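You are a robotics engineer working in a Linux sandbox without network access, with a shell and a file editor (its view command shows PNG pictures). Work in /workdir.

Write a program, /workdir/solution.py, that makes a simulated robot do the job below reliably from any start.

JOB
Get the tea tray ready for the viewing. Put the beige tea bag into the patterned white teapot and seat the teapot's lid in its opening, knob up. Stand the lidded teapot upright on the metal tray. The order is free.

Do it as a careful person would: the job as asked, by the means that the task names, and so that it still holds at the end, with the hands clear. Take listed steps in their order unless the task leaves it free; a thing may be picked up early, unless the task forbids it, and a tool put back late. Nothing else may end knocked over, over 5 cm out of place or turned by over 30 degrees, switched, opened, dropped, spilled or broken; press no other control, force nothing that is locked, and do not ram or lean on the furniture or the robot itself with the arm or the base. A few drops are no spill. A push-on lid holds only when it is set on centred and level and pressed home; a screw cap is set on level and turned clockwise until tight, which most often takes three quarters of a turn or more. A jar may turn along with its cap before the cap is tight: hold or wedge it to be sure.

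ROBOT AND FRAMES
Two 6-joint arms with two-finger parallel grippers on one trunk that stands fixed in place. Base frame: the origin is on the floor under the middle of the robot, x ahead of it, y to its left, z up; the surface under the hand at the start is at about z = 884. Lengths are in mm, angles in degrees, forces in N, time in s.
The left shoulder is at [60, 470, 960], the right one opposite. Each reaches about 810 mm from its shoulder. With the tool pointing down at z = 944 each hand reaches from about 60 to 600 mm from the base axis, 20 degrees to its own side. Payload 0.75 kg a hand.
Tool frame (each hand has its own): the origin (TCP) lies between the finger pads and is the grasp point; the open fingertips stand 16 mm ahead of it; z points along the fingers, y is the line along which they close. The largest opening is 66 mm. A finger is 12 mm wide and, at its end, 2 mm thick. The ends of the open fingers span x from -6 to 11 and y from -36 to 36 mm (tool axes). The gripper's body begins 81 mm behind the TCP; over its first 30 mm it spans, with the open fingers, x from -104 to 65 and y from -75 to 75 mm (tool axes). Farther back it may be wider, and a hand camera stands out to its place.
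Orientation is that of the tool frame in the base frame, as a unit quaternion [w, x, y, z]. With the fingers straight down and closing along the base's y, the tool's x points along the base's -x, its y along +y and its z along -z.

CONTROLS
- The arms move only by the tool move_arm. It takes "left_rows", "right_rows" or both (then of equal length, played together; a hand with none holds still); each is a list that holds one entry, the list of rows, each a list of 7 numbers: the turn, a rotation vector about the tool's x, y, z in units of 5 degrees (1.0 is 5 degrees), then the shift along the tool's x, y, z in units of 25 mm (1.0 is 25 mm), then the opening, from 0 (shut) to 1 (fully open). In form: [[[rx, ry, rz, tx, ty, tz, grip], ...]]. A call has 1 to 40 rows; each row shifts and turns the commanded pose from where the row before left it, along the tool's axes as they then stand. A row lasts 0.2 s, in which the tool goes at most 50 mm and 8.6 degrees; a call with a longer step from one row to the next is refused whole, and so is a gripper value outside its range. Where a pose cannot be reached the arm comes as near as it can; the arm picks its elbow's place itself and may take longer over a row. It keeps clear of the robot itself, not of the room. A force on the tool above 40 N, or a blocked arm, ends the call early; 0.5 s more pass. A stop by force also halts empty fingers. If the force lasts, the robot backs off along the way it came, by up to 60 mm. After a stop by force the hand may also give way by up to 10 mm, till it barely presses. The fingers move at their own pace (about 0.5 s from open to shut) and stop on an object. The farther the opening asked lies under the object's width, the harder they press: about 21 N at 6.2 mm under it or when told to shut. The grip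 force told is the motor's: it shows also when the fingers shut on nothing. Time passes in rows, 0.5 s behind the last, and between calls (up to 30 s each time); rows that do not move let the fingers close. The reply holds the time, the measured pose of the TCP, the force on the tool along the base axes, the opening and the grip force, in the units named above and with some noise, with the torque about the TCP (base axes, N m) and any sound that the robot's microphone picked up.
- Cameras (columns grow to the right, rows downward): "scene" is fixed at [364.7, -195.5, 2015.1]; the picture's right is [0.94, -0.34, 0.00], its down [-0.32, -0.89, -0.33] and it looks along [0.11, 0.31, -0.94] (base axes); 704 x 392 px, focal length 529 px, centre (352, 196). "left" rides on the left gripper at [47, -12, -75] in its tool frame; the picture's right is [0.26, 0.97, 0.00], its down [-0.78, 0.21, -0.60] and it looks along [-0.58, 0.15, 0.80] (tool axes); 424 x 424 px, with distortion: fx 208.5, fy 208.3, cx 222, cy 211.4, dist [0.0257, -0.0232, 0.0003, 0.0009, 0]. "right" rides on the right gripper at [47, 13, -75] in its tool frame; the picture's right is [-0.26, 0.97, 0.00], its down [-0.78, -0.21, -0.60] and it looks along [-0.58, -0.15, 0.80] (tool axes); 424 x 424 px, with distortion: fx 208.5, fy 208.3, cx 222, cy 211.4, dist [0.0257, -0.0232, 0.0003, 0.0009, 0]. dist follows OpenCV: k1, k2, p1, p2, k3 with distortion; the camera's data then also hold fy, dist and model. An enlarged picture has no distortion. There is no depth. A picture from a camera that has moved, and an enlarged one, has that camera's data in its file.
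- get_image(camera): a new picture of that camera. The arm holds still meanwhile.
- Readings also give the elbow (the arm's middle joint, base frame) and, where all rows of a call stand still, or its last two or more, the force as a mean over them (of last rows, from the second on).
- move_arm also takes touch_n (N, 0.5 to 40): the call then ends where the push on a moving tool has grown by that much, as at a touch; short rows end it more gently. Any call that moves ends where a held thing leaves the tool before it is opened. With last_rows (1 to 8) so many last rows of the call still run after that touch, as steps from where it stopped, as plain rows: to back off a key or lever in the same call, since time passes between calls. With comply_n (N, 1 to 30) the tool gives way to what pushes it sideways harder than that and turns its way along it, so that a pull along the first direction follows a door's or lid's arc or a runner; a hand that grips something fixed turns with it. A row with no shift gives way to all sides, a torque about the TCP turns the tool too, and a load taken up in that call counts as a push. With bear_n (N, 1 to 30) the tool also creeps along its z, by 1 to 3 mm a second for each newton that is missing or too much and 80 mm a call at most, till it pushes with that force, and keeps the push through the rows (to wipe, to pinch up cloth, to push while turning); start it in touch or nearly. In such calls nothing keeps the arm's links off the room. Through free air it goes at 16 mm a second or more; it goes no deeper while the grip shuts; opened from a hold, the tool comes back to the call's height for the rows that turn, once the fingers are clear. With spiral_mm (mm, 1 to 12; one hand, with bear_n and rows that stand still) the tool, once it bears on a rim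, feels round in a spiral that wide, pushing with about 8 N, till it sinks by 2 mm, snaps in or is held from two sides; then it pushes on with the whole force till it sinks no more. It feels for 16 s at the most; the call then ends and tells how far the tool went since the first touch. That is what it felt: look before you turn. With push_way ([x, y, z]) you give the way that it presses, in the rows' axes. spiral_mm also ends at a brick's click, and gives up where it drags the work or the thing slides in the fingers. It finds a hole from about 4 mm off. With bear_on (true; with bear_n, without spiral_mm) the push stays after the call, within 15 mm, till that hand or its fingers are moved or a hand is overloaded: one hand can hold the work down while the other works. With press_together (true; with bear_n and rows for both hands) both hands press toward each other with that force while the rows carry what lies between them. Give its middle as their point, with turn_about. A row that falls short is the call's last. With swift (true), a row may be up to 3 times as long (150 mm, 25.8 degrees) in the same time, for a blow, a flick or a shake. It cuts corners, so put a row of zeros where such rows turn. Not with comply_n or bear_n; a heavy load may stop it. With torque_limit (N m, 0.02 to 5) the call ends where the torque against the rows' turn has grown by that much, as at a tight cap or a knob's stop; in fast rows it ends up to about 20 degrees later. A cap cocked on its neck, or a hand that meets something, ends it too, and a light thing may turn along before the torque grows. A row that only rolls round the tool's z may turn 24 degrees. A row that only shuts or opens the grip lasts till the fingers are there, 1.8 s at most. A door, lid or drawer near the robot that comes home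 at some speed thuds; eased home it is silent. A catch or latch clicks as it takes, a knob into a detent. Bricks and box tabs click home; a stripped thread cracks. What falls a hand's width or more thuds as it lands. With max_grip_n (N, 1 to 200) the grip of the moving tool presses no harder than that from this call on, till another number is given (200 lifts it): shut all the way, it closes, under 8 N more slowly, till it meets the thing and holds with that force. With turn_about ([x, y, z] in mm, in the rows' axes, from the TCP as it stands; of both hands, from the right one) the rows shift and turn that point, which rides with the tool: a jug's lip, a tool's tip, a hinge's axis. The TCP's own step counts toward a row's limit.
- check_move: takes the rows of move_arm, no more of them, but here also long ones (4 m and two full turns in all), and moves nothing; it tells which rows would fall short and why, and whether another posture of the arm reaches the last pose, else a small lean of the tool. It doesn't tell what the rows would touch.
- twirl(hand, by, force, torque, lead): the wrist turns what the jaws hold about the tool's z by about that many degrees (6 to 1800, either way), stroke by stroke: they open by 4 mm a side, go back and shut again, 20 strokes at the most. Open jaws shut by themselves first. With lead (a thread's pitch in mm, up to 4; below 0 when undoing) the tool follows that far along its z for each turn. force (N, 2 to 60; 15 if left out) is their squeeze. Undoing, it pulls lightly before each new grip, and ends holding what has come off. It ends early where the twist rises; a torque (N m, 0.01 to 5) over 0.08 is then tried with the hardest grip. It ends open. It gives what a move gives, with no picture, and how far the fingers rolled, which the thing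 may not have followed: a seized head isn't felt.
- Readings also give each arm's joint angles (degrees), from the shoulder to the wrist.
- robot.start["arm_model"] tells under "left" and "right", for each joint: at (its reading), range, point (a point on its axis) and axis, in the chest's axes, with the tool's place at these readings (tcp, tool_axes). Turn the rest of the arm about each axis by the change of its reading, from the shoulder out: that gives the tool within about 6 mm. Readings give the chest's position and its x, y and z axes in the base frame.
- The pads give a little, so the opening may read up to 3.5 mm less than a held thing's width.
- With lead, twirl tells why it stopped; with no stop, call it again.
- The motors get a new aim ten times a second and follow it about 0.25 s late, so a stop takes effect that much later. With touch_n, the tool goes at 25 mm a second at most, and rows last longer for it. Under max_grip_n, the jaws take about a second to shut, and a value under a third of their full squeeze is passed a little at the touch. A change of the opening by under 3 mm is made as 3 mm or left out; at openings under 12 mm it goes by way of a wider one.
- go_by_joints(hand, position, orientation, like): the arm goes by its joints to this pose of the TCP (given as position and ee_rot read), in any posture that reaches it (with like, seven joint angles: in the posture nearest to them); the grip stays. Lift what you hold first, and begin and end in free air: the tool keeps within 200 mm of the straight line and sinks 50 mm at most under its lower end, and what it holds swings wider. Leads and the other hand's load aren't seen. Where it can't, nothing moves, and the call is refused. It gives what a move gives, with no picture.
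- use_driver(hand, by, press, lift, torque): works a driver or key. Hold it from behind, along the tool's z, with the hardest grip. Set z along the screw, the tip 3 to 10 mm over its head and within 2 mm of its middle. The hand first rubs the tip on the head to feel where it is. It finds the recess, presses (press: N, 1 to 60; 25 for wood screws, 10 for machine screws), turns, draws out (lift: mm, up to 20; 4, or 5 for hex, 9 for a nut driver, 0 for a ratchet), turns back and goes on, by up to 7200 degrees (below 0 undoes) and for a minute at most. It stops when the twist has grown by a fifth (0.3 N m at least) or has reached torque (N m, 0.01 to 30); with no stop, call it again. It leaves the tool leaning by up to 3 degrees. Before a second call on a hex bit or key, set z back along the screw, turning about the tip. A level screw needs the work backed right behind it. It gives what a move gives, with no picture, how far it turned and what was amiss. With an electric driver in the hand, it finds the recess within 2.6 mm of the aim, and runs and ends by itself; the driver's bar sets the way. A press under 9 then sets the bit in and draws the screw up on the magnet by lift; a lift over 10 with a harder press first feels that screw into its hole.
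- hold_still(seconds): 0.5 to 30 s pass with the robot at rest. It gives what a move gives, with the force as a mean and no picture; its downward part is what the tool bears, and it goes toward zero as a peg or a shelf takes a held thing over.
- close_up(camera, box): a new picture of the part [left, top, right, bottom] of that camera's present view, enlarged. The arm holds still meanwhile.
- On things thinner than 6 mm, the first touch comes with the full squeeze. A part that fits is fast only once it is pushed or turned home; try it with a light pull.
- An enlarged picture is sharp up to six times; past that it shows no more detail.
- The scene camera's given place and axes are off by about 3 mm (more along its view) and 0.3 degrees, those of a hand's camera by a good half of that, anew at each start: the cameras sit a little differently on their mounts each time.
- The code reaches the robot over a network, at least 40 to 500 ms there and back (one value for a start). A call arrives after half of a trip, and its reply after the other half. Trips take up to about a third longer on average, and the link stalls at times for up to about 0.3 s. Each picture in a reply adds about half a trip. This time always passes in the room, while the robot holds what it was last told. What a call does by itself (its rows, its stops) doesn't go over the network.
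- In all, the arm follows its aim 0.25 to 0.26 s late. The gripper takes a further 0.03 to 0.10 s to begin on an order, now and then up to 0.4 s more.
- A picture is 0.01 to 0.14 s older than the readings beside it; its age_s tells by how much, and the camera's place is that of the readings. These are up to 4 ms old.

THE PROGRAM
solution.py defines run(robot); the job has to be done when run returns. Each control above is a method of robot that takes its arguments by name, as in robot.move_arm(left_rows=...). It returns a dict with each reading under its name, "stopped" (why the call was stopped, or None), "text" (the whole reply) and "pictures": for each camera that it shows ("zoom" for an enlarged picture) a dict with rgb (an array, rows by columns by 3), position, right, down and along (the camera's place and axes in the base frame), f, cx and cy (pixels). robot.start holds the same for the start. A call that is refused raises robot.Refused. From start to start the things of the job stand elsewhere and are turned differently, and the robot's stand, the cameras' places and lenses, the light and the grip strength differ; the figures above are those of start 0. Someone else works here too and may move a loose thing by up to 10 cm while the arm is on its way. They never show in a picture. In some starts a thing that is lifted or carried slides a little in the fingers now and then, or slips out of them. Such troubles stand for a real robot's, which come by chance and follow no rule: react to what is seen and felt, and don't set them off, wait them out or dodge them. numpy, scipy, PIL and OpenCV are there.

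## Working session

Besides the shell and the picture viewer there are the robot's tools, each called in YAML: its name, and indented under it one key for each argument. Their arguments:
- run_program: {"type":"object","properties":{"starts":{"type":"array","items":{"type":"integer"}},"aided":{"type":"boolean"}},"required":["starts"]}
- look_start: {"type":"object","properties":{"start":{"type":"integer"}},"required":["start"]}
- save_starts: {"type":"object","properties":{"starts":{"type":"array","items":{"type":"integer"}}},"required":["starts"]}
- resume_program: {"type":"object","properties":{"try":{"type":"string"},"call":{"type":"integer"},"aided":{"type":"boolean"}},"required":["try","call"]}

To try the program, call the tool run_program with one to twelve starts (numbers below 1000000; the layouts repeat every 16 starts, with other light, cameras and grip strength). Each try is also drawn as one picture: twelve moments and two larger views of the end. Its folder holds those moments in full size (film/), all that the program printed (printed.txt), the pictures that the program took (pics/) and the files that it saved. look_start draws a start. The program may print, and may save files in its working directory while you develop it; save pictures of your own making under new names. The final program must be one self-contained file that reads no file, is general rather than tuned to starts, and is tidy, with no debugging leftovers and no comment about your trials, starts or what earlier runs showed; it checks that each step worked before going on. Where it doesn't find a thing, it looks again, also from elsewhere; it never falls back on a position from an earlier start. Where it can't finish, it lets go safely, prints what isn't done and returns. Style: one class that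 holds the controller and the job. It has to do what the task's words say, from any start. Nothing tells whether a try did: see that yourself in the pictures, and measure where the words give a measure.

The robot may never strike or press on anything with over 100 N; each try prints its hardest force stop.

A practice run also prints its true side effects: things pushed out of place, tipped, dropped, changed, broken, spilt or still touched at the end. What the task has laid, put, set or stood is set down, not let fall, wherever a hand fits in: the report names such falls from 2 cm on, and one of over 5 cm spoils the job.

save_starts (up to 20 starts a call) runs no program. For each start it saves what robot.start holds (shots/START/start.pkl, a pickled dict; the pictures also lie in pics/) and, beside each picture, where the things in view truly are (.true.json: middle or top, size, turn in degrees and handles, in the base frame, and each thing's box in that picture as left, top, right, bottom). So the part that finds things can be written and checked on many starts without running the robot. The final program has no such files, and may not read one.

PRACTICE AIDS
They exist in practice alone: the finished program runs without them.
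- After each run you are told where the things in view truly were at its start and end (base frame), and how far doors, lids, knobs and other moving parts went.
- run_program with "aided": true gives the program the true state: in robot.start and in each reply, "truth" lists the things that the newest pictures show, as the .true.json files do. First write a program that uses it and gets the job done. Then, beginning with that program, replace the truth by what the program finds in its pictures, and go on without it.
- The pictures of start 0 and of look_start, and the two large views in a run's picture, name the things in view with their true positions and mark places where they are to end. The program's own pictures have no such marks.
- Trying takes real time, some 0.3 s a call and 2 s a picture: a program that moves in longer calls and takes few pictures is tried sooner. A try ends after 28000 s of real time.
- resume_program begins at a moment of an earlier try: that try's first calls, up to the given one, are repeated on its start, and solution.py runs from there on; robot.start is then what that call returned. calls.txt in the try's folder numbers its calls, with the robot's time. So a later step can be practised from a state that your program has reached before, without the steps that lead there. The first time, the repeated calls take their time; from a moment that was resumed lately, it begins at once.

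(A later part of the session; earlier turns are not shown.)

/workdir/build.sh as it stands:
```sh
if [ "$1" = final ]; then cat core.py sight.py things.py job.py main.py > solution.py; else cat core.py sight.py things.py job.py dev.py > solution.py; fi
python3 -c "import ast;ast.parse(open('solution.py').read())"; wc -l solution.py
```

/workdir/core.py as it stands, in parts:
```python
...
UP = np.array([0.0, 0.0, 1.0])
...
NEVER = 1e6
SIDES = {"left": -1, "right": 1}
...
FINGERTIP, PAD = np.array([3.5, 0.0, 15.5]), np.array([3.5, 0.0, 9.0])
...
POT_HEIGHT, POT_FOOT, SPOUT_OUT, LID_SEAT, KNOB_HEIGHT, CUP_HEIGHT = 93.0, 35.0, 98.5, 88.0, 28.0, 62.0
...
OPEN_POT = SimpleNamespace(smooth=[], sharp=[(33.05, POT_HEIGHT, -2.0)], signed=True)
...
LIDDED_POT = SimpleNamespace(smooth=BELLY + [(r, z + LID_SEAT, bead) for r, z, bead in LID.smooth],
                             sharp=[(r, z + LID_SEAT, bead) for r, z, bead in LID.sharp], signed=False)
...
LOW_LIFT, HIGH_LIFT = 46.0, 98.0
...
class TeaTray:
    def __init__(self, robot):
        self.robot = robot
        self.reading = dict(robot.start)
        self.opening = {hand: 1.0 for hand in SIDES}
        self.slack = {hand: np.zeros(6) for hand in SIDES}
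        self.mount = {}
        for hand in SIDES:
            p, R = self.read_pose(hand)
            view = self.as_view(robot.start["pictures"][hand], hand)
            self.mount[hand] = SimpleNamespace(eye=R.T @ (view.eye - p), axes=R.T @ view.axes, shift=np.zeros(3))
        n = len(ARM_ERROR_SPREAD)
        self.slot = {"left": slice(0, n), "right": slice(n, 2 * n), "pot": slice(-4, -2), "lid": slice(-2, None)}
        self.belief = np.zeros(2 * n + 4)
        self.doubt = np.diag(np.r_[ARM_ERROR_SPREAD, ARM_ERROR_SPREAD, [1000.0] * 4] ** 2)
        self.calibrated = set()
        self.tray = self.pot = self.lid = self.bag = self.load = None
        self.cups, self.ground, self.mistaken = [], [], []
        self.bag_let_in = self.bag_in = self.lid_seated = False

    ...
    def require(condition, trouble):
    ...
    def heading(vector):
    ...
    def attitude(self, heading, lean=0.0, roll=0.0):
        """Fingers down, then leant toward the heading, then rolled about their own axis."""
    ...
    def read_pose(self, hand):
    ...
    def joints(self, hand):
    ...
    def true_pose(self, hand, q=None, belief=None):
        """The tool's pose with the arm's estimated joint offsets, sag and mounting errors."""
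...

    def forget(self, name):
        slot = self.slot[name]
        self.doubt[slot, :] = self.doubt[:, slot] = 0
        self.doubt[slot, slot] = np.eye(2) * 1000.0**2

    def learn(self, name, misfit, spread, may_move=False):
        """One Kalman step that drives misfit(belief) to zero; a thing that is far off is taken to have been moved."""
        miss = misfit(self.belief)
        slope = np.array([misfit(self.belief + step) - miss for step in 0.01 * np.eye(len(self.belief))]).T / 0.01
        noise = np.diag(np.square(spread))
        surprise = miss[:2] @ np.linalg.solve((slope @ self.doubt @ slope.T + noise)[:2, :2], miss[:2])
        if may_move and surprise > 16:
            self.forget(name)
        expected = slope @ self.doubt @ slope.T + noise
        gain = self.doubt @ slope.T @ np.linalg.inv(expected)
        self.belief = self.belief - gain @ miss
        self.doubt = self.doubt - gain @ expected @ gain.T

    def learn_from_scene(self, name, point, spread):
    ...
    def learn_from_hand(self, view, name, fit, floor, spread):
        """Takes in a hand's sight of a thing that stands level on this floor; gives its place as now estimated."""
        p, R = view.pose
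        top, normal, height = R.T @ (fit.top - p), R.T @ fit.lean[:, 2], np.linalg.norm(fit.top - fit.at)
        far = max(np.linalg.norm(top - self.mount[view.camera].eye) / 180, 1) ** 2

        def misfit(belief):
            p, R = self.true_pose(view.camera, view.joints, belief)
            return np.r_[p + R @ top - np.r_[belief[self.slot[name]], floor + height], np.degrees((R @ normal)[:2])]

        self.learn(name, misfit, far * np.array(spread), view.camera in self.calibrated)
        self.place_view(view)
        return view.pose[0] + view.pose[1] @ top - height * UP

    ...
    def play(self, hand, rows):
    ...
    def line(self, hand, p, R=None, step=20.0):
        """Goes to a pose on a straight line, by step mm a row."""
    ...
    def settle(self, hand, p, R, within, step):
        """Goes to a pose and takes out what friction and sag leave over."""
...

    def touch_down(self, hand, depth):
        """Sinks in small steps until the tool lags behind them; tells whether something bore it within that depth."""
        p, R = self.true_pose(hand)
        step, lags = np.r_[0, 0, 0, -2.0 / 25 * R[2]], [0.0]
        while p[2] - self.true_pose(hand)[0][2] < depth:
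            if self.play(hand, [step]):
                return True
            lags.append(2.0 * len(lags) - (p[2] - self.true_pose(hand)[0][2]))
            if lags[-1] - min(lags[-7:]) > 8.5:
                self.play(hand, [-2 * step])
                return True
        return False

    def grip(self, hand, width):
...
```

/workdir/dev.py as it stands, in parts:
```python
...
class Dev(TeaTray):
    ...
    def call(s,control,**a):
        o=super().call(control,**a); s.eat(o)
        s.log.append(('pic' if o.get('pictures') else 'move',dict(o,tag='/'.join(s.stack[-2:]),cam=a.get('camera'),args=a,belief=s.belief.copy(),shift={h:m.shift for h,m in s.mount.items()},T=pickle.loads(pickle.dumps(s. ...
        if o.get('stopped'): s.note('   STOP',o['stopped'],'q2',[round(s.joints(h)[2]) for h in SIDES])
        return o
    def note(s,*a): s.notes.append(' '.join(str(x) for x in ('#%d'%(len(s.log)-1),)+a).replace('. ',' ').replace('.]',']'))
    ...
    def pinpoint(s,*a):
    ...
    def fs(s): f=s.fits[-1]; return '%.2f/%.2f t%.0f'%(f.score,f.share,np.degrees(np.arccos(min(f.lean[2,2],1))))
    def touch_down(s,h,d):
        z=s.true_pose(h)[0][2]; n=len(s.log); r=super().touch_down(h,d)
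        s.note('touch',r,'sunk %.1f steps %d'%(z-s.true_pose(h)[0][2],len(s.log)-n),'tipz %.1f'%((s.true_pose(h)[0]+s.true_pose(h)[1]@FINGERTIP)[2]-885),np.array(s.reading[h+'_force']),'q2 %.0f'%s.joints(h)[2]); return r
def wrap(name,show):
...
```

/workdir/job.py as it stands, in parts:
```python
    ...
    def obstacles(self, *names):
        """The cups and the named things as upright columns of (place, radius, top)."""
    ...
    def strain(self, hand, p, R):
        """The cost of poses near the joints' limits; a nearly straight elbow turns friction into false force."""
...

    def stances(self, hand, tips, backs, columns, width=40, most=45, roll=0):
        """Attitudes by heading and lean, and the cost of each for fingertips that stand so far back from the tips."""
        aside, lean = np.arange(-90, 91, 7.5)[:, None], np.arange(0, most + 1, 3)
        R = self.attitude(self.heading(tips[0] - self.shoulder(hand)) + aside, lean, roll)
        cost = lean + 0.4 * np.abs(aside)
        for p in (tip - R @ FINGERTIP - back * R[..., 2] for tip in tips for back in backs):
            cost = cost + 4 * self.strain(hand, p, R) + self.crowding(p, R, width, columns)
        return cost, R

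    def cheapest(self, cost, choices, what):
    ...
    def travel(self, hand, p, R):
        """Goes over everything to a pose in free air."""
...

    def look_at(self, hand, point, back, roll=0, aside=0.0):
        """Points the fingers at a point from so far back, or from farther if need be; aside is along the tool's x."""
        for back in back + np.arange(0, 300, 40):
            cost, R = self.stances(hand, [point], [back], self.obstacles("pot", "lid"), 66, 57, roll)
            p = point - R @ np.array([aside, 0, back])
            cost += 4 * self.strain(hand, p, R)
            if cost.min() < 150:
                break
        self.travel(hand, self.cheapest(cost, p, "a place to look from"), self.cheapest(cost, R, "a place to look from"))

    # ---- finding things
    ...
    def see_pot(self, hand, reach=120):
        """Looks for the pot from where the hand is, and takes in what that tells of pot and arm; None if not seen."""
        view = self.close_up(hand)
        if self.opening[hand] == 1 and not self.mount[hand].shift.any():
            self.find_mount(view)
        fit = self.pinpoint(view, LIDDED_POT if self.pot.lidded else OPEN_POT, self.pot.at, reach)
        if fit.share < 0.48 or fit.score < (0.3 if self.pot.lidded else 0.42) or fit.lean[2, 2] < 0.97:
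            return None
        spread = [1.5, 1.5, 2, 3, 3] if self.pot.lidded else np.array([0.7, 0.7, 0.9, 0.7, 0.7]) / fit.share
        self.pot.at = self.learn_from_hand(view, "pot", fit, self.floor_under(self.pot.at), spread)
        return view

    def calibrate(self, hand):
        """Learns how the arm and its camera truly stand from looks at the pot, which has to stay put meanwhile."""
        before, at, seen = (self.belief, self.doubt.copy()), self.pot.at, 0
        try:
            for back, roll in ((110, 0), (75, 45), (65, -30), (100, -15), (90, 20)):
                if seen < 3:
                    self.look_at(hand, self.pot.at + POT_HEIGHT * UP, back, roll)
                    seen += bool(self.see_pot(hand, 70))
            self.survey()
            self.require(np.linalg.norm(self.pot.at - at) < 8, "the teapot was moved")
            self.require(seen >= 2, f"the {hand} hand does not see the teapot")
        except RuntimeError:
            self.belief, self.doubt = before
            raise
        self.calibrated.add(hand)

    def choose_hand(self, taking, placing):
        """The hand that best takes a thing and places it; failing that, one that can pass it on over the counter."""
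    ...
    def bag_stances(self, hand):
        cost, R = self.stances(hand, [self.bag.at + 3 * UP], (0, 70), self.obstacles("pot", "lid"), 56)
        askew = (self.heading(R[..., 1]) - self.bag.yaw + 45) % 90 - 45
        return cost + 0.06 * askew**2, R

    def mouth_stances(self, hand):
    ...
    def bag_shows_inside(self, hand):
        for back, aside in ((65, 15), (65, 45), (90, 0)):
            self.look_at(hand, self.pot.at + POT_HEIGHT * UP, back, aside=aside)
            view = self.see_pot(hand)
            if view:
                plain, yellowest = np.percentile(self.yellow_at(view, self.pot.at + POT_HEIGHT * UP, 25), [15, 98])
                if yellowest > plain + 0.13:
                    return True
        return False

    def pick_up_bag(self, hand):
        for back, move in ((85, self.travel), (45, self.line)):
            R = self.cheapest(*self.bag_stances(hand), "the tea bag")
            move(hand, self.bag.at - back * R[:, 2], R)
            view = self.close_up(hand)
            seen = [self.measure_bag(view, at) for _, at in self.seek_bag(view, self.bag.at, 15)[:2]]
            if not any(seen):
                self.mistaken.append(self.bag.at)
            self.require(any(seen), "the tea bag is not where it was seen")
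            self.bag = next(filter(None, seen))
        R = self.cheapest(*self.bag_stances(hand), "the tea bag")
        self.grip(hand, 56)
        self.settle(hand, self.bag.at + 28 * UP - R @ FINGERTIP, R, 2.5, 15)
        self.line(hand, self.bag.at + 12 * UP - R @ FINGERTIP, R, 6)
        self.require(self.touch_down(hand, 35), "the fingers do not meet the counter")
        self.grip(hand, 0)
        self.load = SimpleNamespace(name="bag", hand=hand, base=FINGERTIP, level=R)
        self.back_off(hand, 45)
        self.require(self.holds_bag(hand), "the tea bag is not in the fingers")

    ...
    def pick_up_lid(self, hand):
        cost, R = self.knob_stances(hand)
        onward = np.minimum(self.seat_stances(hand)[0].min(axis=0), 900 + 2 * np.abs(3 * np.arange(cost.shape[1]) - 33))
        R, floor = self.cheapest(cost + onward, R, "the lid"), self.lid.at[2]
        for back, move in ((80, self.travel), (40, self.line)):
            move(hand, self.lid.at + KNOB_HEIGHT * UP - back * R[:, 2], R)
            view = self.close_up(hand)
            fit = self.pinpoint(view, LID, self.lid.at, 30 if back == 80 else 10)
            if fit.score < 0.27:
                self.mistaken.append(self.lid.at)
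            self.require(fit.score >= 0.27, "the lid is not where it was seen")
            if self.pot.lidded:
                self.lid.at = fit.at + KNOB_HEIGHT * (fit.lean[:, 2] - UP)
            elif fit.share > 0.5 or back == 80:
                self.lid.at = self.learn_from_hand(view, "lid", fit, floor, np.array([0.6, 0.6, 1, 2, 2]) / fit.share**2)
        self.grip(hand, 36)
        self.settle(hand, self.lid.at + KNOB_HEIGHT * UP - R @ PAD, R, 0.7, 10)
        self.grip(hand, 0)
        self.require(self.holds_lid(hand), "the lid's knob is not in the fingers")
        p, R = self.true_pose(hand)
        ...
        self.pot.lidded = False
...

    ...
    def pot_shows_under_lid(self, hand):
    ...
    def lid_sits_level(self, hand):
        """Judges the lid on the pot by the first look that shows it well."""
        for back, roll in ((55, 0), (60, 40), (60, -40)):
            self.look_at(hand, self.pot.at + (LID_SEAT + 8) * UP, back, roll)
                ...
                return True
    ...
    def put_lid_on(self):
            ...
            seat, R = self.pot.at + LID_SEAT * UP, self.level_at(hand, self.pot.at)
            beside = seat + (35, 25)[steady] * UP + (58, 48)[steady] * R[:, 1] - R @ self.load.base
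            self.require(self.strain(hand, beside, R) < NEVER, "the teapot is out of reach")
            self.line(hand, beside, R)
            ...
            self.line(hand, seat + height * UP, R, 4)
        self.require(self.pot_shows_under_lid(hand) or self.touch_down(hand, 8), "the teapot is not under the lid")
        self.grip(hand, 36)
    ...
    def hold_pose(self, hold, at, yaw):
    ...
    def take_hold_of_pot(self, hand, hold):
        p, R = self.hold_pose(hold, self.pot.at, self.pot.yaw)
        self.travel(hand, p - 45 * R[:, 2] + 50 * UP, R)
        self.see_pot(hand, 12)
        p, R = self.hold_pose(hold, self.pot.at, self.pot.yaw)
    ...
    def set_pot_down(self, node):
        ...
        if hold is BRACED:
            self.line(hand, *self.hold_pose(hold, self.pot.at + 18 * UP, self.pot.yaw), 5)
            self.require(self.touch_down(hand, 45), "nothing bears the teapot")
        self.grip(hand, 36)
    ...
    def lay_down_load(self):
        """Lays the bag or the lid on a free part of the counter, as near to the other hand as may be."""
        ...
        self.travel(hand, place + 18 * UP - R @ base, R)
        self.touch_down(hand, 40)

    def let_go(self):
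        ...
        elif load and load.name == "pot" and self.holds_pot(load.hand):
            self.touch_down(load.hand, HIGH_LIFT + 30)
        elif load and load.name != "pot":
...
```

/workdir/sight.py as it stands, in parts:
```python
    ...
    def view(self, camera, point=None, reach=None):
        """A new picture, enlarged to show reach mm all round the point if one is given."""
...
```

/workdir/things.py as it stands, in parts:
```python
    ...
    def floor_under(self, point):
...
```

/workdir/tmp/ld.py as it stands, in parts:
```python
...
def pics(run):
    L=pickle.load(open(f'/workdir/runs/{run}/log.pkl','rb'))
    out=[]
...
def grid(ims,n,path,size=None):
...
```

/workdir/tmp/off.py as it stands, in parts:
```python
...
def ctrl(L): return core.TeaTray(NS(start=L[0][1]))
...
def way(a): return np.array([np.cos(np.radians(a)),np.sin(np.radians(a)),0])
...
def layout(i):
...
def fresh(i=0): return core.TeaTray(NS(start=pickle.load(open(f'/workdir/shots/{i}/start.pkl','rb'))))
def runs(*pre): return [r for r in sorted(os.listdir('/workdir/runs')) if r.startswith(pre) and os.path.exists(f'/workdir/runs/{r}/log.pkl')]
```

```bash
cd /workdir && python3 tmp/sm.py 015 | awk '/^==/{n=0} {n++; if(n<=26) print}'
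```

```text
== 015_start0
#58 touch True sunk 14.7 steps 13 tipz -2.5 [ 3.1 -11.1 11.7] q2 62
#61 holds_bag False
#61 !! the tea bag is not in the fingers
#63 holds_bag False
#102 touch True sunk 24.2 steps 19 tipz -1.8 [-3.8 2.2 10.4] q2 68
#103 STOP stopped in row 1 (left hand): the force on the tool passed its limit at 40 N (the readings are from after the stop); the commanded pose is now the measured one 
#105 holds_bag False
#105 !! the tea bag is not in the fingers
#107 holds_bag False
#145 touch True sunk 23.2 steps 18 tipz -1.8 [-4.9 5.6 9.4] q2 68
#146 STOP stopped in row 1 (left hand): the force on the tool passed its limit at 40 N (the readings are from after the stop); the commanded pose is now the measured one 
#148 pick_up_bag left w0.0 f0 q2 66 lean 46
#155 holds_bag False
#155 !! the tea bag has slipped out
#157 holds_bag False
#194 touch True sunk 22.5 steps 18 tipz -1.8 [-1.5 -2 9.5] q2 68
#197 pick_up_bag left w0.0 f16 q2 67 lean 45
#204 holds_bag False
#204 !! the tea bag has slipped out
#206 holds_bag False
#239 touch True sunk 20.0 steps 17 tipz -1.8 [-4 1.4 9.8] q2 67
#242 holds_bag False
#242 !! the tea bag is not in the fingers
#244 holds_bag False
#278 touch True sunk 21.8 steps 18 tipz -1.8 [-2.5 -1.2 12.1] q2 67
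== 015_start2
#15 see_pot l True 0.88/0.90 t2 d[-1.2 22.4 2.8]
#19 !! the teapot was moved
#37 see_pot r False 0.59/0.47 t2 d[0 0 0]
#41 see_pot r True 0.71/0.51 t5 d[ 5.5 7.9 -1.7]
#45 see_pot r True 0.60/0.67 t3 d[ -5.6 -13.5 10.6]
#49 see_pot r True 0.82/1.00 t5 d[ 9.7 -2.4 -5.2]
#58 !! the tea bag is not where it was seen
#69 !! the tea bag is not where it was seen
#80 !! the tea bag is not where it was seen
#91 !! the tea bag is not where it was seen
#102 !! the tea bag is not where it was seen
#113 !! the tea bag is not where it was seen
#124 !! the tea bag is not where it was seen
#135 !! the tea bag is not where it was seen
#146 !! the tea bag is not where it was seen
#157 !! the tea bag is not where it was seen
#189 touch True sunk 16.1 steps 15 tipz 4.5 [ 5.4 1.6 16.4] q2 75
#192 pick_up_bag right w2.0 f9 q2 70 lean 1
#192 !! the teapot is out of reach
#211 touch True sunk 13.5 steps 14 tipz 4.5 [ 8.2 3.3 14 ] q2 50
#211 lay_down_load done
#224 !! the tea bag is not where it was seen
#235 !! the tea bag is not where it was seen
#246 !! the tea bag is not where it was seen
#257 !! the tea bag is not where it was seen
== 015_start3
#55 touch True sunk 10.5 steps 10 tipz 1.7 [-0.4 -2.4 14.1] q2 90
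#58 pick_up_bag right w0.6 f28 q2 87 lean 11
#92 pick_up_lid left w14.6 f28 q2 131 lean 24 0.60/0.70 t0 [313.1 239.2 885.1]
#95 see_pot l True 0.75/0.71 t2 d[143.1 54.4 0.3]
#95 !! the teapot is out of reach
#115 touch True sunk 18.6 steps 17 tipz 21.0 [ 2.3 -4.4 7.8] q2 56
#115 lay_down_load done
#123 measure_lid 0.08/0.32 t0
#139 pick_up_lid right w14.6 f28 q2 115 lean 26 0.47/0.42 t3 [301 -98.1 886.4]
#142 see_held_lid [2.2 3 0.8]
#144 see_pot r True 0.56/0.66 t1 d[-0.9 0.3 2.8]
#144 see_held_lid [2.1 2.6 1.2]
#153 pot_shows_under_lid False w14.6 f28 q2 66 lean 27
#160 touch True sunk 2.1 steps 7 tipz 107.8 [-2.7 -1.8 5.5] q2 67
#167 lid_sits_level True 0.46/0.57 t1 off [ 0.2 -0.8 0.2]
#171 plan_pot right side 0 lean 40 cost 755 [ 396 18 931 -174] -> [ 666 -27 931 -144] n20 maxlift 46
#174 see_pot r True 0.42/0.51 t2 d[ 3.3 1.3 -0.2]
#186 take_hold_of_pot w7.5 f28 q2 80 lean 40
#193 carry_pot w7.5 f28 q2 47 lean 39 pot [668 -31 973] -144.0 t1 lid [ 665 -30 1028] t1
#213 touch True sunk 13.7 steps 18 tipz 45.7 [-11 -8.3 -1 ] q2 55
#223 survey pot [673.3 -24.7 889 ] -145 lidded 1 (0.67/0.70 t0) tray [668 82] 86 cols 6 inset 24 T bag [668 -15 903] pot [674 -30 936] -145.0 t0 lid [670 -31 992] t0
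== 015_start5
#52 touch True sunk 9.0 steps 10 tipz 2.0 [-4.2 -5 11.7] q2 80
#55 pick_up_bag right w2.0 f11 q2 75 lean 0
#92 pick_up_lid left w14.6 f33 q2 91 lean 15 0.52/0.62 t1 [458.3 280.6 885.2]
#115 lid_sits_level True 0.45/0.63 t2 off [-0.5 1.1 -1.6]
#119 plan_pot left side 0 lean 40 cost 309 [375 69 931 51] -> [630 114 931 111] n18 maxlift 46
#122 see_pot l False 0.29/0.43 t4 d[0 0 0]
#130 take_hold_of_pot w5.8 f33 q2 74 lean 40
#139 carry_pot w5.8 f33 q2 57 lean 40 pot [626 103 979] 111.0 t2 lid [ 622 105 1035] t2
#165 touch True sunk 25.6 steps 24 tipz 39.7 [-1.4 1.1 3.5] q2 64
#175 survey pot [630.6 102.1 889 ] 109 lidded 1 (0.73/0.71 t0) tray [663 180] 98 cols 6 inset 28 T bag [619 115 903] pot [626 97 936] 109.0 t0 lid [625 100 992] t0
== 015_start6
#51 touch True sunk 2.8 steps 7 tipz 9.6 [-4.7 6.5 7.8] q2 57
#54 pick_up_bag left w0.9 f22 q2 67 lean 44
#93 pick_up_lid left w14.6 f22 q2 116 lean 0 0.76/0.85 t3 [382.7 472.6 883.5]
#116 lid_sits_level True 0.41/0.53 t3 off [ 0.5 0.5 -0.6]
#120 plan_pot right side 0 lean 40 cost 1038 [ 333 171 931 -106] -> [ 633 6 931 -136] n21 maxlift 46
#123 see_pot r True 0.42/0.59 t2 d[2.2 2.5 0.9]
#132 take_hold_of_pot w6.5 f22 q2 70 lean 40
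#141 STOP stopped in row 2 (right hand): the force on the tool passed its limit at 40 N (the readings are from after the stop); the commanded pose is now the measured one
#144 STOP stopped in row 1 (right hand): the force on the tool passed its limit at 40 N (the readings are from after the stop); the commanded pose is now the measured one
#146 carry_pot w6.5 f22 q2 44 lean 39 pot [636 10 968] -136.0 t2 lid [ 636 10 1023] t2
#162 touch True sunk 16.2 steps 14 tipz 43.9 [14.9 12.5 -0.2] q2 52
#172 survey pot [637.3 11.4 889 ] -136 lidded 1 (0.78/0.83 t1) tray [674 124] 98 cols 8 inset 18 T bag [631 23 903] pot [639 11 936] -136.0 t0 lid [639 9 992] t0
== 015_start7
#54 touch True sunk 12.3 steps 11 tipz 0.6 [ 3.2 4.2 15.4] q2 97
#57 pick_up_bag right w3.6 f4 q2 93 lean 1
#95 pick_up_lid left w14.6 f33 q2 135 lean 27 0.54/0.66 t2 [353.7 351 883.3]
#98 see_held_lid [-4.2 0.2 2.4]
#100 see_held_lid [-2.4 0.8 -4.4]
#111 pot_shows_under_lid False w14.4 f33 q2 62 lean 25
#117 touch True sunk 1.0 steps 6 tipz 114.1 [ 0.6 -1.9 -3 ] q2 63
#124 lid_sits_level True 0.49/0.67 t2 off [2.2 0.4 0.9]
#130 plan_pot left side 0 lean 40 cost 1141 [317 -41 931 77] -> [662 49 931 137] n32 maxlift 46
#133 see_pot l True 0.41/0.50 t4 d[ 3.1 -1 -0.4]
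#143 take_hold_of_pot w6.9 f33 q2 90 lean 40
#154 carry_pot w6.7 f33 q2 44 lean 40 pot [670 47 969] 137.0 t8 lid [ 676 43 1024] t8
#156 STOP stopped in row 3 (left hand): the force on the tool passed its limit at 40 N (the readings are from after the stop); the commanded pose is now the measured one 
#164 touch True sunk 1.8 steps 7 tipz 57.3 [12.2 -7.2 -2 ] q2 52
#174 survey pot [657.9 50.6 889 ] 137 lidded 1 (0.59/0.49 t0) tray [660 -75] 110 cols 5 inset 11 T bag [657 62 903] pot [665 49 936] 137.0 t0 lid [663 51 992] t0
```

```bash
cd /workdir/tmp && cat > v.py <<'E'
import sys
from off import *
# usage: v.py run idx,idx,... [size] [gamma]
run=sys.argv[1]; L=pickle.load(open(f'/workdir/runs/{run}/log.pkl','rb'))
S=int(sys.argv[3]) if len(sys.argv)>3 else 330; g=float(sys.argv[4]) if len(sys.argv)>4 else 1
ims=[]
for i in sys.argv[2].split(','):
    if ':' in i:
        r,i=i.split(':'); L=pickle.load(open(f'/workdir/runs/{r}/log.pkl','rb'))
    i=int(i)
    while L[i][0]!='pic': i-=1
    im=list(L[i][1]['pictures'].values())[0]['rgb']
    h,w=im.shape[:2]
    if w>h: im=im[:,(w-h)//2:(w+h)//2]
    im=cv2.resize((255*(im/255.)**g).astype(np.uint8),(S,S),interpolation=cv2.INTER_AREA)
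    cv2.putText(im,'%d %s'%(i,L[i][1]['tag'][-22:]),(3,14),0,.45,(255,0,0),1); ims.append(im)
grid(ims,min(4,len(ims)),'/workdir/tmp/v.png')
E
python3 v.py 015_start0 41,43,61,155,015_start2:56,58,45,015_start3:95
```

```text
(no output)
```

View /workdir/tmp/v.png

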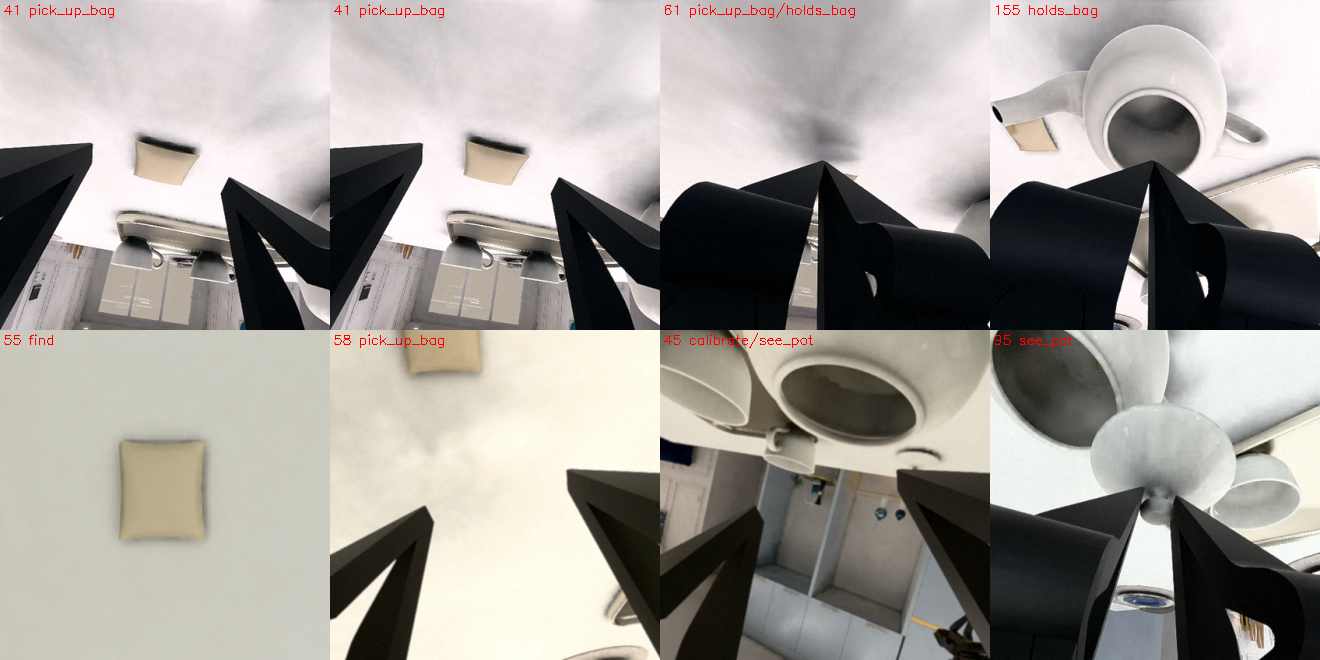

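```bash
cd /workdir/tmp && cat > d1.py <<'E'
from off import *
L=pickle.load(open('/workdir/runs/015_start2/log.pkl','rb')); s=ctrl(L)
for i in (37,41,45,49,54,58):
    o=L[i][1]; s.reading.update(L[i-1][1]); s.reading.update(o); s.belief=o['belief']
    p,R=s.true_pose('right'); print(i,L[i][0],s.read_pose('right')[0],p,R[:,2],s.joints('right').round(),'\n    ',s.belief[12:24],s.belief[24:26])
print(o['shift'])
L=pickle.load(open('/workdir/runs/015_start3/log.pkl','rb')); s=ctrl(L)
for i in (92,93,94,95):
    o=L[i][1]; s.reading.update(L[i-1][1]); s.reading.update(o); s.belief=o['belief']
    p,R=s.true_pose('left'); print(i,L[i][0],p,R[:,2],R[:,1],s.joints('left').round(),s.belief[24:26])
E
python3 d1.py; grep -n "survey" ../runs/015_start2/notes.txt | head -4
```

```text
37 pic [ 399.    84.7 1042.1] [ 399.    84.7 1042.1] [ 0.36  0.59 -0.72] [59. 33. 56. -0. 47.  0.] 
     [0. 0. 0. 0. 0. 0. 0. 0. 0. 0. 0. 0.] [437.55 147.82]
41 pic [ 409.6   99.4 1031.8] [ 409.6   99.4 1031.8] [ 0.39  0.63 -0.67] [58. 34. 57. -0. 40. 45.] 
     [0. 0. 0. 0. 0. 0. 0. 0. 0. 0. 0. 0.] [437.55 147.82]
45 pic [ 430.1  137.2 1039.2] [ 382.92   55.8  1061.62] [ 0.42  0.69 -0.59] [ 58.  39.  55.   1.  23. -30.] 
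     [ -0.11  -7.08   5.38  -0.77  10.77  -0.72  -0.06  -0.05 -25.95 -42.79   0.85  -0.88] [438.59 149.54]
49 pic [ 493.2   85.4 1029. ] [ 388.55   76.86 1040.09] [ 0.52  0.62 -0.59] [ 51.  40.  51.   7.  33. -24.] 
     [  9.49  -4.18   3.17 -19.91   8.85  26.12   0.46  -4.69 -29.29 -22.87   1.41  -0.42] [438.72 148.74]
54 pic [ 493.2   85.4 1029. ] [ 373.63   75.35 1025.06] [ 0.46  0.69 -0.56] [ 51.  40.  51.   7.  33. -24.] 
     [  7.81  -4.75  10.15 -12.65  -2.13  13.86   0.23  -3.3  -46.95 -29.52   8.19  -0.44] [437.52 147.81]
58 pic [ 519.6 -150.2  970.6] [ 428.44 -173.22  969.66] [ 0.21  0.03 -0.98] [32. 35. 56.  8. 78. 19.] 
     [  7.81  -4.75  10.15 -12.65  -2.13  13.86   0.23  -3.3  -46.95 -29.52   8.19  -0.44] [437.52 147.81]
{'left': array([0.55, 0.14, 1.86]), 'right': array([-2.31, -0.51,  2.68])}
92 move [312.6  239.75 942.8 ] [ 0.3  -0.27 -0.92] [0.67 0.74 0.  ] [ 42. -13. 131.   2.  37.   0.] [395.81  17.48]
93 move [ 311.29  240.5  1044.29] [ 0.3  -0.28 -0.91] [ 0.67  0.74 -0.  ] [ 41. -19. 117.   3.  58.   0.] [395.81  17.48]
94 move [ 443.17   52.45 1045.14] [ 0.25 -0.32 -0.91] [0.8  0.6  0.01] [46. 25. 60.  5. 70. -7.] [395.81  17.48]
95 pic [ 443.17   52.45 1045.14] [ 0.25 -0.32 -0.91] [0.8  0.6  0.01] [46. 25. 60.  5. 70. -7.] [395.81  17.48]
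1:#5 survey pot [431.7  64.9 885 ] 72 lidded 0 (0.98/1.00 t0) tray [686 214] 88 cols 4 inset -180 T bag [ 450 -170  890] pot [434  64 932] 72.0 t0 lid [419 431 901] t0
5:#19 survey pot [437.4 147.9 885 ] 72 lidded 0 (0.98/1.00 t0) tray [686 214] 88 cols 4 inset -177 T bag [ 450 -170  890] pot [440 147 932] 71.0 t0 lid [419 431 901] t0
7:#21 survey pot [437.5 147.9 885 ] 72 lidded 0 (0.98/1.00 t0) tray [686 214] 88 cols 4 inset -177 T bag [ 450 -170  890] pot [440 147 932] 71.0 t0 lid [419 431 901] t0
11:#34 survey pot [437.6 147.8 885 ] 71 lidded 0 (0.98/1.00 t0) tray [686 214] 88 cols 4 inset -177 T bag [ 450 -170  890] pot [440 147 932] 71.0 t0 lid [419 431 901] t0
```

```bash
cd /workdir && python3 - <<'E'
import re
def rep(f,a,b,n=1):
    s=open(f).read(); assert s.count(a)>=1,(f,a); assert n!=1 or s.count(a)==1,(f,a,s.count(a)); open(f,'w').write(s.replace(a,b))
# gate
rep('core.py','''        """One Kalman step that drives misfit(belief) to zero; a thing that is far off is taken to have been moved."""
        miss = misfit(self.belief)
        slope = np.array([misfit(self.belief + step) - miss for step in 0.01 * np.eye(len(self.belief))]).T / 0.01
        noise = np.diag(np.square(spread))
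        surprise = miss[:2] @ np.linalg.solve((slope @ self.doubt @ slope.T + noise)[:2, :2], miss[:2])
        if may_move and surprise > 16:
            self.forget(name)
        expected = slope @ self.doubt @ slope.T + noise
        gain = self.doubt @ slope.T @ np.linalg.inv(expected)
        self.belief = self.belief - gain @ miss
        self.doubt = self.doubt - gain @ expected @ gain.T
''','''        """One Kalman step that drives misfit(belief) to zero, unless that is past belief; tells which it was."""
        miss = misfit(self.belief)
        slope = np.array([misfit(self.belief + step) - miss for step in 0.01 * np.eye(len(self.belief))]).T / 0.01
        doubt, noise = self.doubt, np.diag(np.square(spread))
        if may_move and miss[:2] @ np.linalg.solve((slope @ doubt @ slope.T + noise)[:2, :2], miss[:2]) > 16:
            doubt = self.forgetting(name)
        expected = slope @ doubt @ slope.T + noise
        self.surprise = miss @ np.linalg.solve(expected, miss)
        if self.surprise > 60:
            return False
        gain = doubt @ slope.T @ np.linalg.inv(expected)
        self.belief, self.doubt = self.belief - gain @ miss, doubt - gain @ expected @ gain.T
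        return True
''')
rep('core.py','''    def forget(self, name):
        slot = self.slot[name]
        self.doubt[slot, :] = self.doubt[:, slot] = 0
        self.doubt[slot, slot] = np.eye(2) * 1000.0**2
''','''    def forgetting(self, name):
        """The doubt as it would be with nothing known of a thing's place."""
        slot, doubt = self.slot[name], self.doubt.copy()
        doubt[slot, :] = doubt[:, slot] = 0
        doubt[slot, slot] = np.eye(2) * 1000.0**2
        return doubt
''')
rep('core.py','''        self.forget(name)
        self.learn(name, lambda''','''        self.doubt = self.forgetting(name)
        self.learn(name, lambda''')
rep('core.py','''"""Takes in a hand's sight of a thing that stands level on this floor; gives its place as now estimated."""''','''"""Takes in a hand's sight of a thing that stands level on this floor; gives its place, or None if absurd."""''')
rep('core.py','''        self.learn(name, misfit, far * np.array(spread), view.camera in self.calibrated)
''','''        if not self.learn(name, misfit, far * np.array(spread), view.camera in self.calibrated):
            return None
''')
rep('core.py','''    def touch_down(self, hand, depth):
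        """Sinks in small steps until the tool lags behind them; tells whether something bore it within that depth."""
        p, R = self.true_pose(hand)
        step, lags = np.r_[0, 0, 0, -2.0 / 25 * R[2]], [0.0]
        while p[2] - self.true_pose(hand)[0][2] < depth:
            if self.play(hand, [step]):
                return True
            lags.append(2.0 * len(lags) - (p[2] - self.true_pose(hand)[0][2]))
            if lags[-1] - min(lags[-7:]) > 8.5:
                self.play(hand, [-2 * step])
                return True
        return False
''','''    def touch_down(self, hand, level, beyond=22.0):
        """Sinks in small steps until something bears the tool, as is expected at that level; tells whether it did."""
        p, R = self.true_pose(hand)
        step, lags, z = np.r_[0, 0, 0, -2.0 / 25 * R[2]], [0.0], p[2]
        while z > level - beyond:
            stopped = self.play(hand, [step])
            z = self.true_pose(hand)[0][2]
            if stopped:
                return True
            lags.append(2.0 * len(lags) - (p[2] - z))
            if lags[-1] > 26 or (z < level + 5 and lags[-1] - min(lags[-7:]) > 8.5):
                self.play(hand, [-2 * step])
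                return True
        return False
''')
rep('job.py','''    def stances(self, hand, tips, backs, columns, width=40, most=45, roll=0):''','''    def stances(self, hand, tips, backs, columns, width=40, most=45, roll=0, ahead=0.0):''')
rep('job.py','''for p in (tip - R @ FINGERTIP - back * R[..., 2] for tip in tips for back in backs):''','''for p in (tip - R @ (FINGERTIP + [-ahead, 0, back]) for tip in tips for back in backs):''')
rep('job.py','''    def look_at(self, hand, point, back, roll=0, aside=0.0):
        """Points the fingers at a point from so far back, or from farther if need be; aside is along the tool's x."""
        for back in back + np.arange(0, 300, 40):
            cost, R = self.stances(hand, [point], [back], self.obstacles("pot", "lid"), 66, 57, roll)
            p = point - R @ np.array([aside, 0, back])
            cost += 4 * self.strain(hand, p, R)
            if cost.min() < 150:
                break
        self.travel(hand, self.cheapest(cost, p, "a place to look from"), self.cheapest(cost, R, "a place to look from"))
''','''    def look_at(self, hand, point, back, roll=0, ahead=0.0):
        """Points the fingertips at a point from so far back, or the camera from farther off if need be."""
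        for ahead, back in [ahead, back] + np.arange(0, 130, 12)[:, None] * [2, 1]:
            cost, R = self.stances(hand, [point], [back], self.obstacles("pot", "lid"), 66, 42, roll, ahead)
            if cost.min() < 90:
                break
        R = self.cheapest(cost, R, "a place to look from")
        self.travel(hand, point - R @ (FINGERTIP + [-ahead, 0, back]), R)
''')
rep('job.py','''        fit = self.pinpoint(view, LIDDED_POT if self.pot.lidded else OPEN_POT, self.pot.at, reach)
        if fit.share < 0.48 or fit.score < (0.3 if self.pot.lidded else 0.42) or fit.lean[2, 2] < 0.97:
            return None
        spread = [1.5, 1.5, 2, 3, 3] if self.pot.lidded else np.array([0.7, 0.7, 0.9, 0.7, 0.7]) / fit.share
        self.pot.at = self.learn_from_hand(view, "pot", fit, self.floor_under(self.pot.at), spread)
        return view
''','''        shape, least = (LIDDED_POT, 0.3) if self.pot.lidded else (OPEN_POT, 0.42)
        for reach in sorted({min(reach, 21), reach}):
            fit = self.pinpoint(view, shape, self.pot.at, reach)
            by_a_cup = any(np.linalg.norm((fit.at - cup)[:2]) < radius + 40 for cup, radius, _ in self.tray.columns)
            if fit.share > 0.48 and fit.score > least and fit.lean[2, 2] > 0.97 and not by_a_cup:
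                spread = [1.5, 1.5, 2, 3, 3] if self.pot.lidded else np.array([0.7, 0.7, 0.9, 0.7, 0.7]) / fit.share
                at = self.learn_from_hand(view, "pot", fit, self.floor_under(self.pot.at), spread)
                if at is not None:
                    self.pot.at = at
                    return view
        return None
''')
rep('job.py','((110, 0), (75, 45), (65, -30), (100, -15), (90, 20))','((95, 0), (60, 45), (50, -30), (85, -15), (75, 20))')
rep('job.py','''            self.require(seen >= 2, f"the {hand} hand does not see the teapot")
''','')
rep('job.py','''before, at, seen = (self.belief, self.doubt.copy()), self.pot.at, 0''','''before, at, seen = (self.belief, self.doubt), self.pot.at, 0''')
rep('job.py','''(0, 70), self.obstacles("pot", "lid"), 56)''','''(0, 70), self.obstacles("pot", "lid"), 56, 27)''')
rep('job.py','''        for back, aside in ((65, 15), (65, 45), (90, 0)):
            self.look_at(hand, self.pot.at + POT_HEIGHT * UP, back, aside=aside)''','''        for back, ahead in ((50, -12), (50, -42), (75, 0)):
            self.look_at(hand, self.pot.at + POT_HEIGHT * UP, back, ahead=ahead)''')
rep('job.py','''        self.settle(hand, self.bag.at + 28 * UP - R @ FINGERTIP, R, 2.5, 15)
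        self.line(hand, self.bag.at + 12 * UP - R @ FINGERTIP, R, 6)
        self.require(self.touch_down(hand, 35), "the fingers do not meet the counter")
''','''        p = self.bag.at - R @ FINGERTIP
        self.settle(hand, p + 28 * UP, R, 2.5, 15)
        self.line(hand, p + 12 * UP, R, 6)
        self.require(self.touch_down(hand, p[2]), "the fingers do not meet the counter")
''')
rep('job.py','base=FINGERTIP, level=R)','base=FINGERTIP, level=self.attitude(0, 30))')
rep('job.py','''                self.lid.at = self.learn_from_hand(view, "lid", fit, floor, np.array([0.6, 0.6, 1, 2, 2]) / fit.share**2)
''','''                at = self.learn_from_hand(view, "lid", fit, floor, np.array([0.6, 0.6, 1, 2, 2]) / fit.share**2)
                self.require(at is not None, "the lid does not lie as it should")
                self.lid.at = at
''')
rep('job.py','((55, 0), (60, 40), (60, -40))','((40, 0), (45, 40), (45, -40))')
rep('job.py','''            beside = seat + (35, 25)[steady] * UP + (58, 48)[steady] * R[:, 1] - R @ self.load.base
''','''            height, aside = ((35, 58), (25, 48))[steady]
            beside = seat + R @ ([0, SIDES[hand] * aside, height / R[2, 2]] - self.load.base)
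''')
rep('job.py','self.pot_shows_under_lid(hand) or self.touch_down(hand, 8), "the teapot','self.pot_shows_under_lid(hand) or self.touch_down(hand, seat[2], 8), "the teapot')
rep('job.py','''            self.line(hand, *self.hold_pose(hold, self.pot.at + 18 * UP, self.pot.yaw), 5)
            self.require(self.touch_down(hand, 45), "nothing bears the teapot")''','''            p, R = self.hold_pose(hold, self.pot.at, self.pot.yaw)
            self.line(hand, p + 14 * UP, R, 5)
            self.require(self.touch_down(hand, p[2]), "nothing bears the teapot")''')
rep('job.py','''        self.touch_down(hand, 40)
''','''        self.touch_down(hand, (place - R @ base)[2])
''')
rep('job.py','self.touch_down(load.hand, HIGH_LIFT + 30)','self.touch_down(load.hand, self.hold_pose(load.hold, self.pot.at, self.pot.yaw)[0][2])')
rep('dev.py','''    def touch_down(s,h,d):
        z=s.true_pose(h)[0][2]; n=len(s.log); r=super().touch_down(h,d)
        s.note('touch',r,'sunk %.1f steps %d'%(z-s.true_pose(h)[0][2],len(s.log)-n),'tipz %.1f'%((s.true_pose(h)[0]+s.true_pose(h)[1]@FINGERTIP)[2]-885),np.array(s.reading[h+'_force']),'q2 %.0f'%s.joints(h)[2]); return r''','''    def touch_down(s,h,d,*a):
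        z=s.true_pose(h)[0][2]; n=len(s.log); r=super().touch_down(h,d,*a)
        s.note('touch',r,'sunk %.1f n %d'%(z-s.true_pose(h)[0][2],len(s.log)-n),'over %.1f'%(s.true_pose(h)[0][2]-d),'fz %.0f'%s.reading[h+'_force'][2],'q2 %.0f'%s.joints(h)[2]); return r
    def learn(s,*a):
        r=super().learn(*a)
        if s.surprise>20: s.note('surprise',a[0],round(s.surprise))
        return r''')
rep('dev.py',"s.note('   STOP',o['stopped'],","s.note('   STOP',o['stopped'][11:75],")
E
cat tmp/r1.py | head -50
```

```text
from off import *
for i in range(16):
    s=fresh(i); T=layout(i); s.calibrated=set(SIDES)
    s.tray=NS(at=np.r_[T.tray[:2],885],yaw=T.tray_yaw,columns=[c for k in T.cups for c in((k,44,951),(k+58*way(T.tray_yaw),11,945))])
    s.pot=NS(at=T.pot,yaw=T.yaw,lidded=False); s.lid=NS(at=T.lid); s.bag=NS(at=T.bag,yaw=0); s.ground=[T.pot,T.lid,T.bag,s.tray.at]
    o=''
    def ln(c,R): k=np.unravel_index(c.argmin(),c.shape); return '%4d(%d,%d)'%(min(c.min(),9999),k[0]*7.5-90,k[1]*3)
    for h in SIDES: o+=' %s bag %s %s lid %s %s'%(h[0],ln(*s.bag_stances(h)),ln(*s.mouth_stances(h)),ln(*s.knob_stances(h)),ln(*s.seat_stances(h)))
    s.pot.lidded=True; t=time.time()
    for _ in range(3):
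        p=s.plan_pot(); e=p.way[-1]; o+=' | %s%d/%d c%d L%d'%(p.hand[0],p.hold.side,p.hold.lean,p.cost,p.way[:,2].max()-885)
        s.pot.at,s.pot.yaw=np.r_[e[:2],885],e[3]
        if s.inset(s.pot.at)>0: o+=' in%d rm%d'%(s.inset(s.pot.at),s.room(s.pot.at+4*UP,s.pot.yaw)[0]); break
    print(i,o.replace('9999(-90,0)','-'))
```

```bash
cd /workdir/tmp && cat > r2.py <<'E'
from off import *
rng=np.random.default_rng(0)
def ln(c,R): k=np.unravel_index(c.argmin(),c.shape); return '%d(%d,%d)'%(min(c.min(),9999),k[0]*7.5-90,k[1]*3)
for i in range(16):
    s=fresh(i); T=layout(i); s.calibrated=set(SIDES)
    s.tray=NS(at=np.r_[T.tray[:2],885],yaw=T.tray_yaw,columns=[c for k in T.cups for c in((k,44,951),(k+58*way(T.tray_yaw),11,945))])
    s.pot=NS(at=T.pot,yaw=T.yaw,lidded=False); s.lid=None; s.bag=NS(at=T.bag,yaw=0); s.ground=[T.pot,T.bag,s.tray.at]
    o=''
    s.travel=lambda h,p,R:setattr(s,'went',(p,R)); s.touch_down=lambda *a:True
    for k in range(3):
        h=s.choose_hand(*({hand: st(hand)[0].min() for hand in SIDES} for st in (s.bag_stances, s.mouth_stances)))
        o+=' | %s bag %s %s %s'%(h[0],s.bag.at[:2].round(),ln(*s.bag_stances(h)),ln(*s.mouth_stances(h)))
        if s.mouth_stances(h)[0].min()<NEVER: break
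        s.load=NS(name='bag',hand=h,base=FINGERTIP,level=s.attitude(0,30)); s.lay_down_load(); p,R=s.went
        s.bag=NS(at=np.r_[(p+R@FINGERTIP)[:2],885],yaw=s.heading(R[:,1])); s.ground.append(s.bag.at)
    print(i,o.replace('9999(-90,0)','-'))
E
python3 r2.py
```

```text
0  | l bag [450. -20.] 183(-7,21) 12(0,12)
1  | r bag [ 400. -220.] 14(-30,0) 27(0,27)
2  | r bag [ 450. -170.] 15(-37,0) 45(0,39)
3  | r bag [ 400. -120.] 32(37,12) 24(0,24)
4  | l bag [400.  30.] 27(-37,12) 0(0,0)
5  | r bag [ 400. -120.] 18(-45,0) 30(0,30)
6  | r bag [ 400. -120.] 17(37,0) 9999(0,39) | l bag [333.   0.] 114(52,27) 0(0,0)
7  | r bag [ 400. -220.] 14(-30,0) 12(0,12)
8  | l bag [350. -20.] 161(60,15) 0(0,0)
9  | l bag [400. -70.] 52(-22,27) 0(0,0)
10  | l bag [350. -70.] 34(-22,24) 0(0,0)
11  | l bag [350. -20.] 25(-22,12) 0(0,0)
12  | l bag [400. -70.] 52(-22,27) 0(0,0)
13  | l bag [400. -20.] 53(52,27) 12(0,12)
14  | l bag [400. -20.] 127(37,24) 0(0,0)
15  | l bag [350. -20.] 71(52,18) 0(0,0)
```

```bash
cd /workdir && sh build.sh
```

```text
1316 solution.py
```

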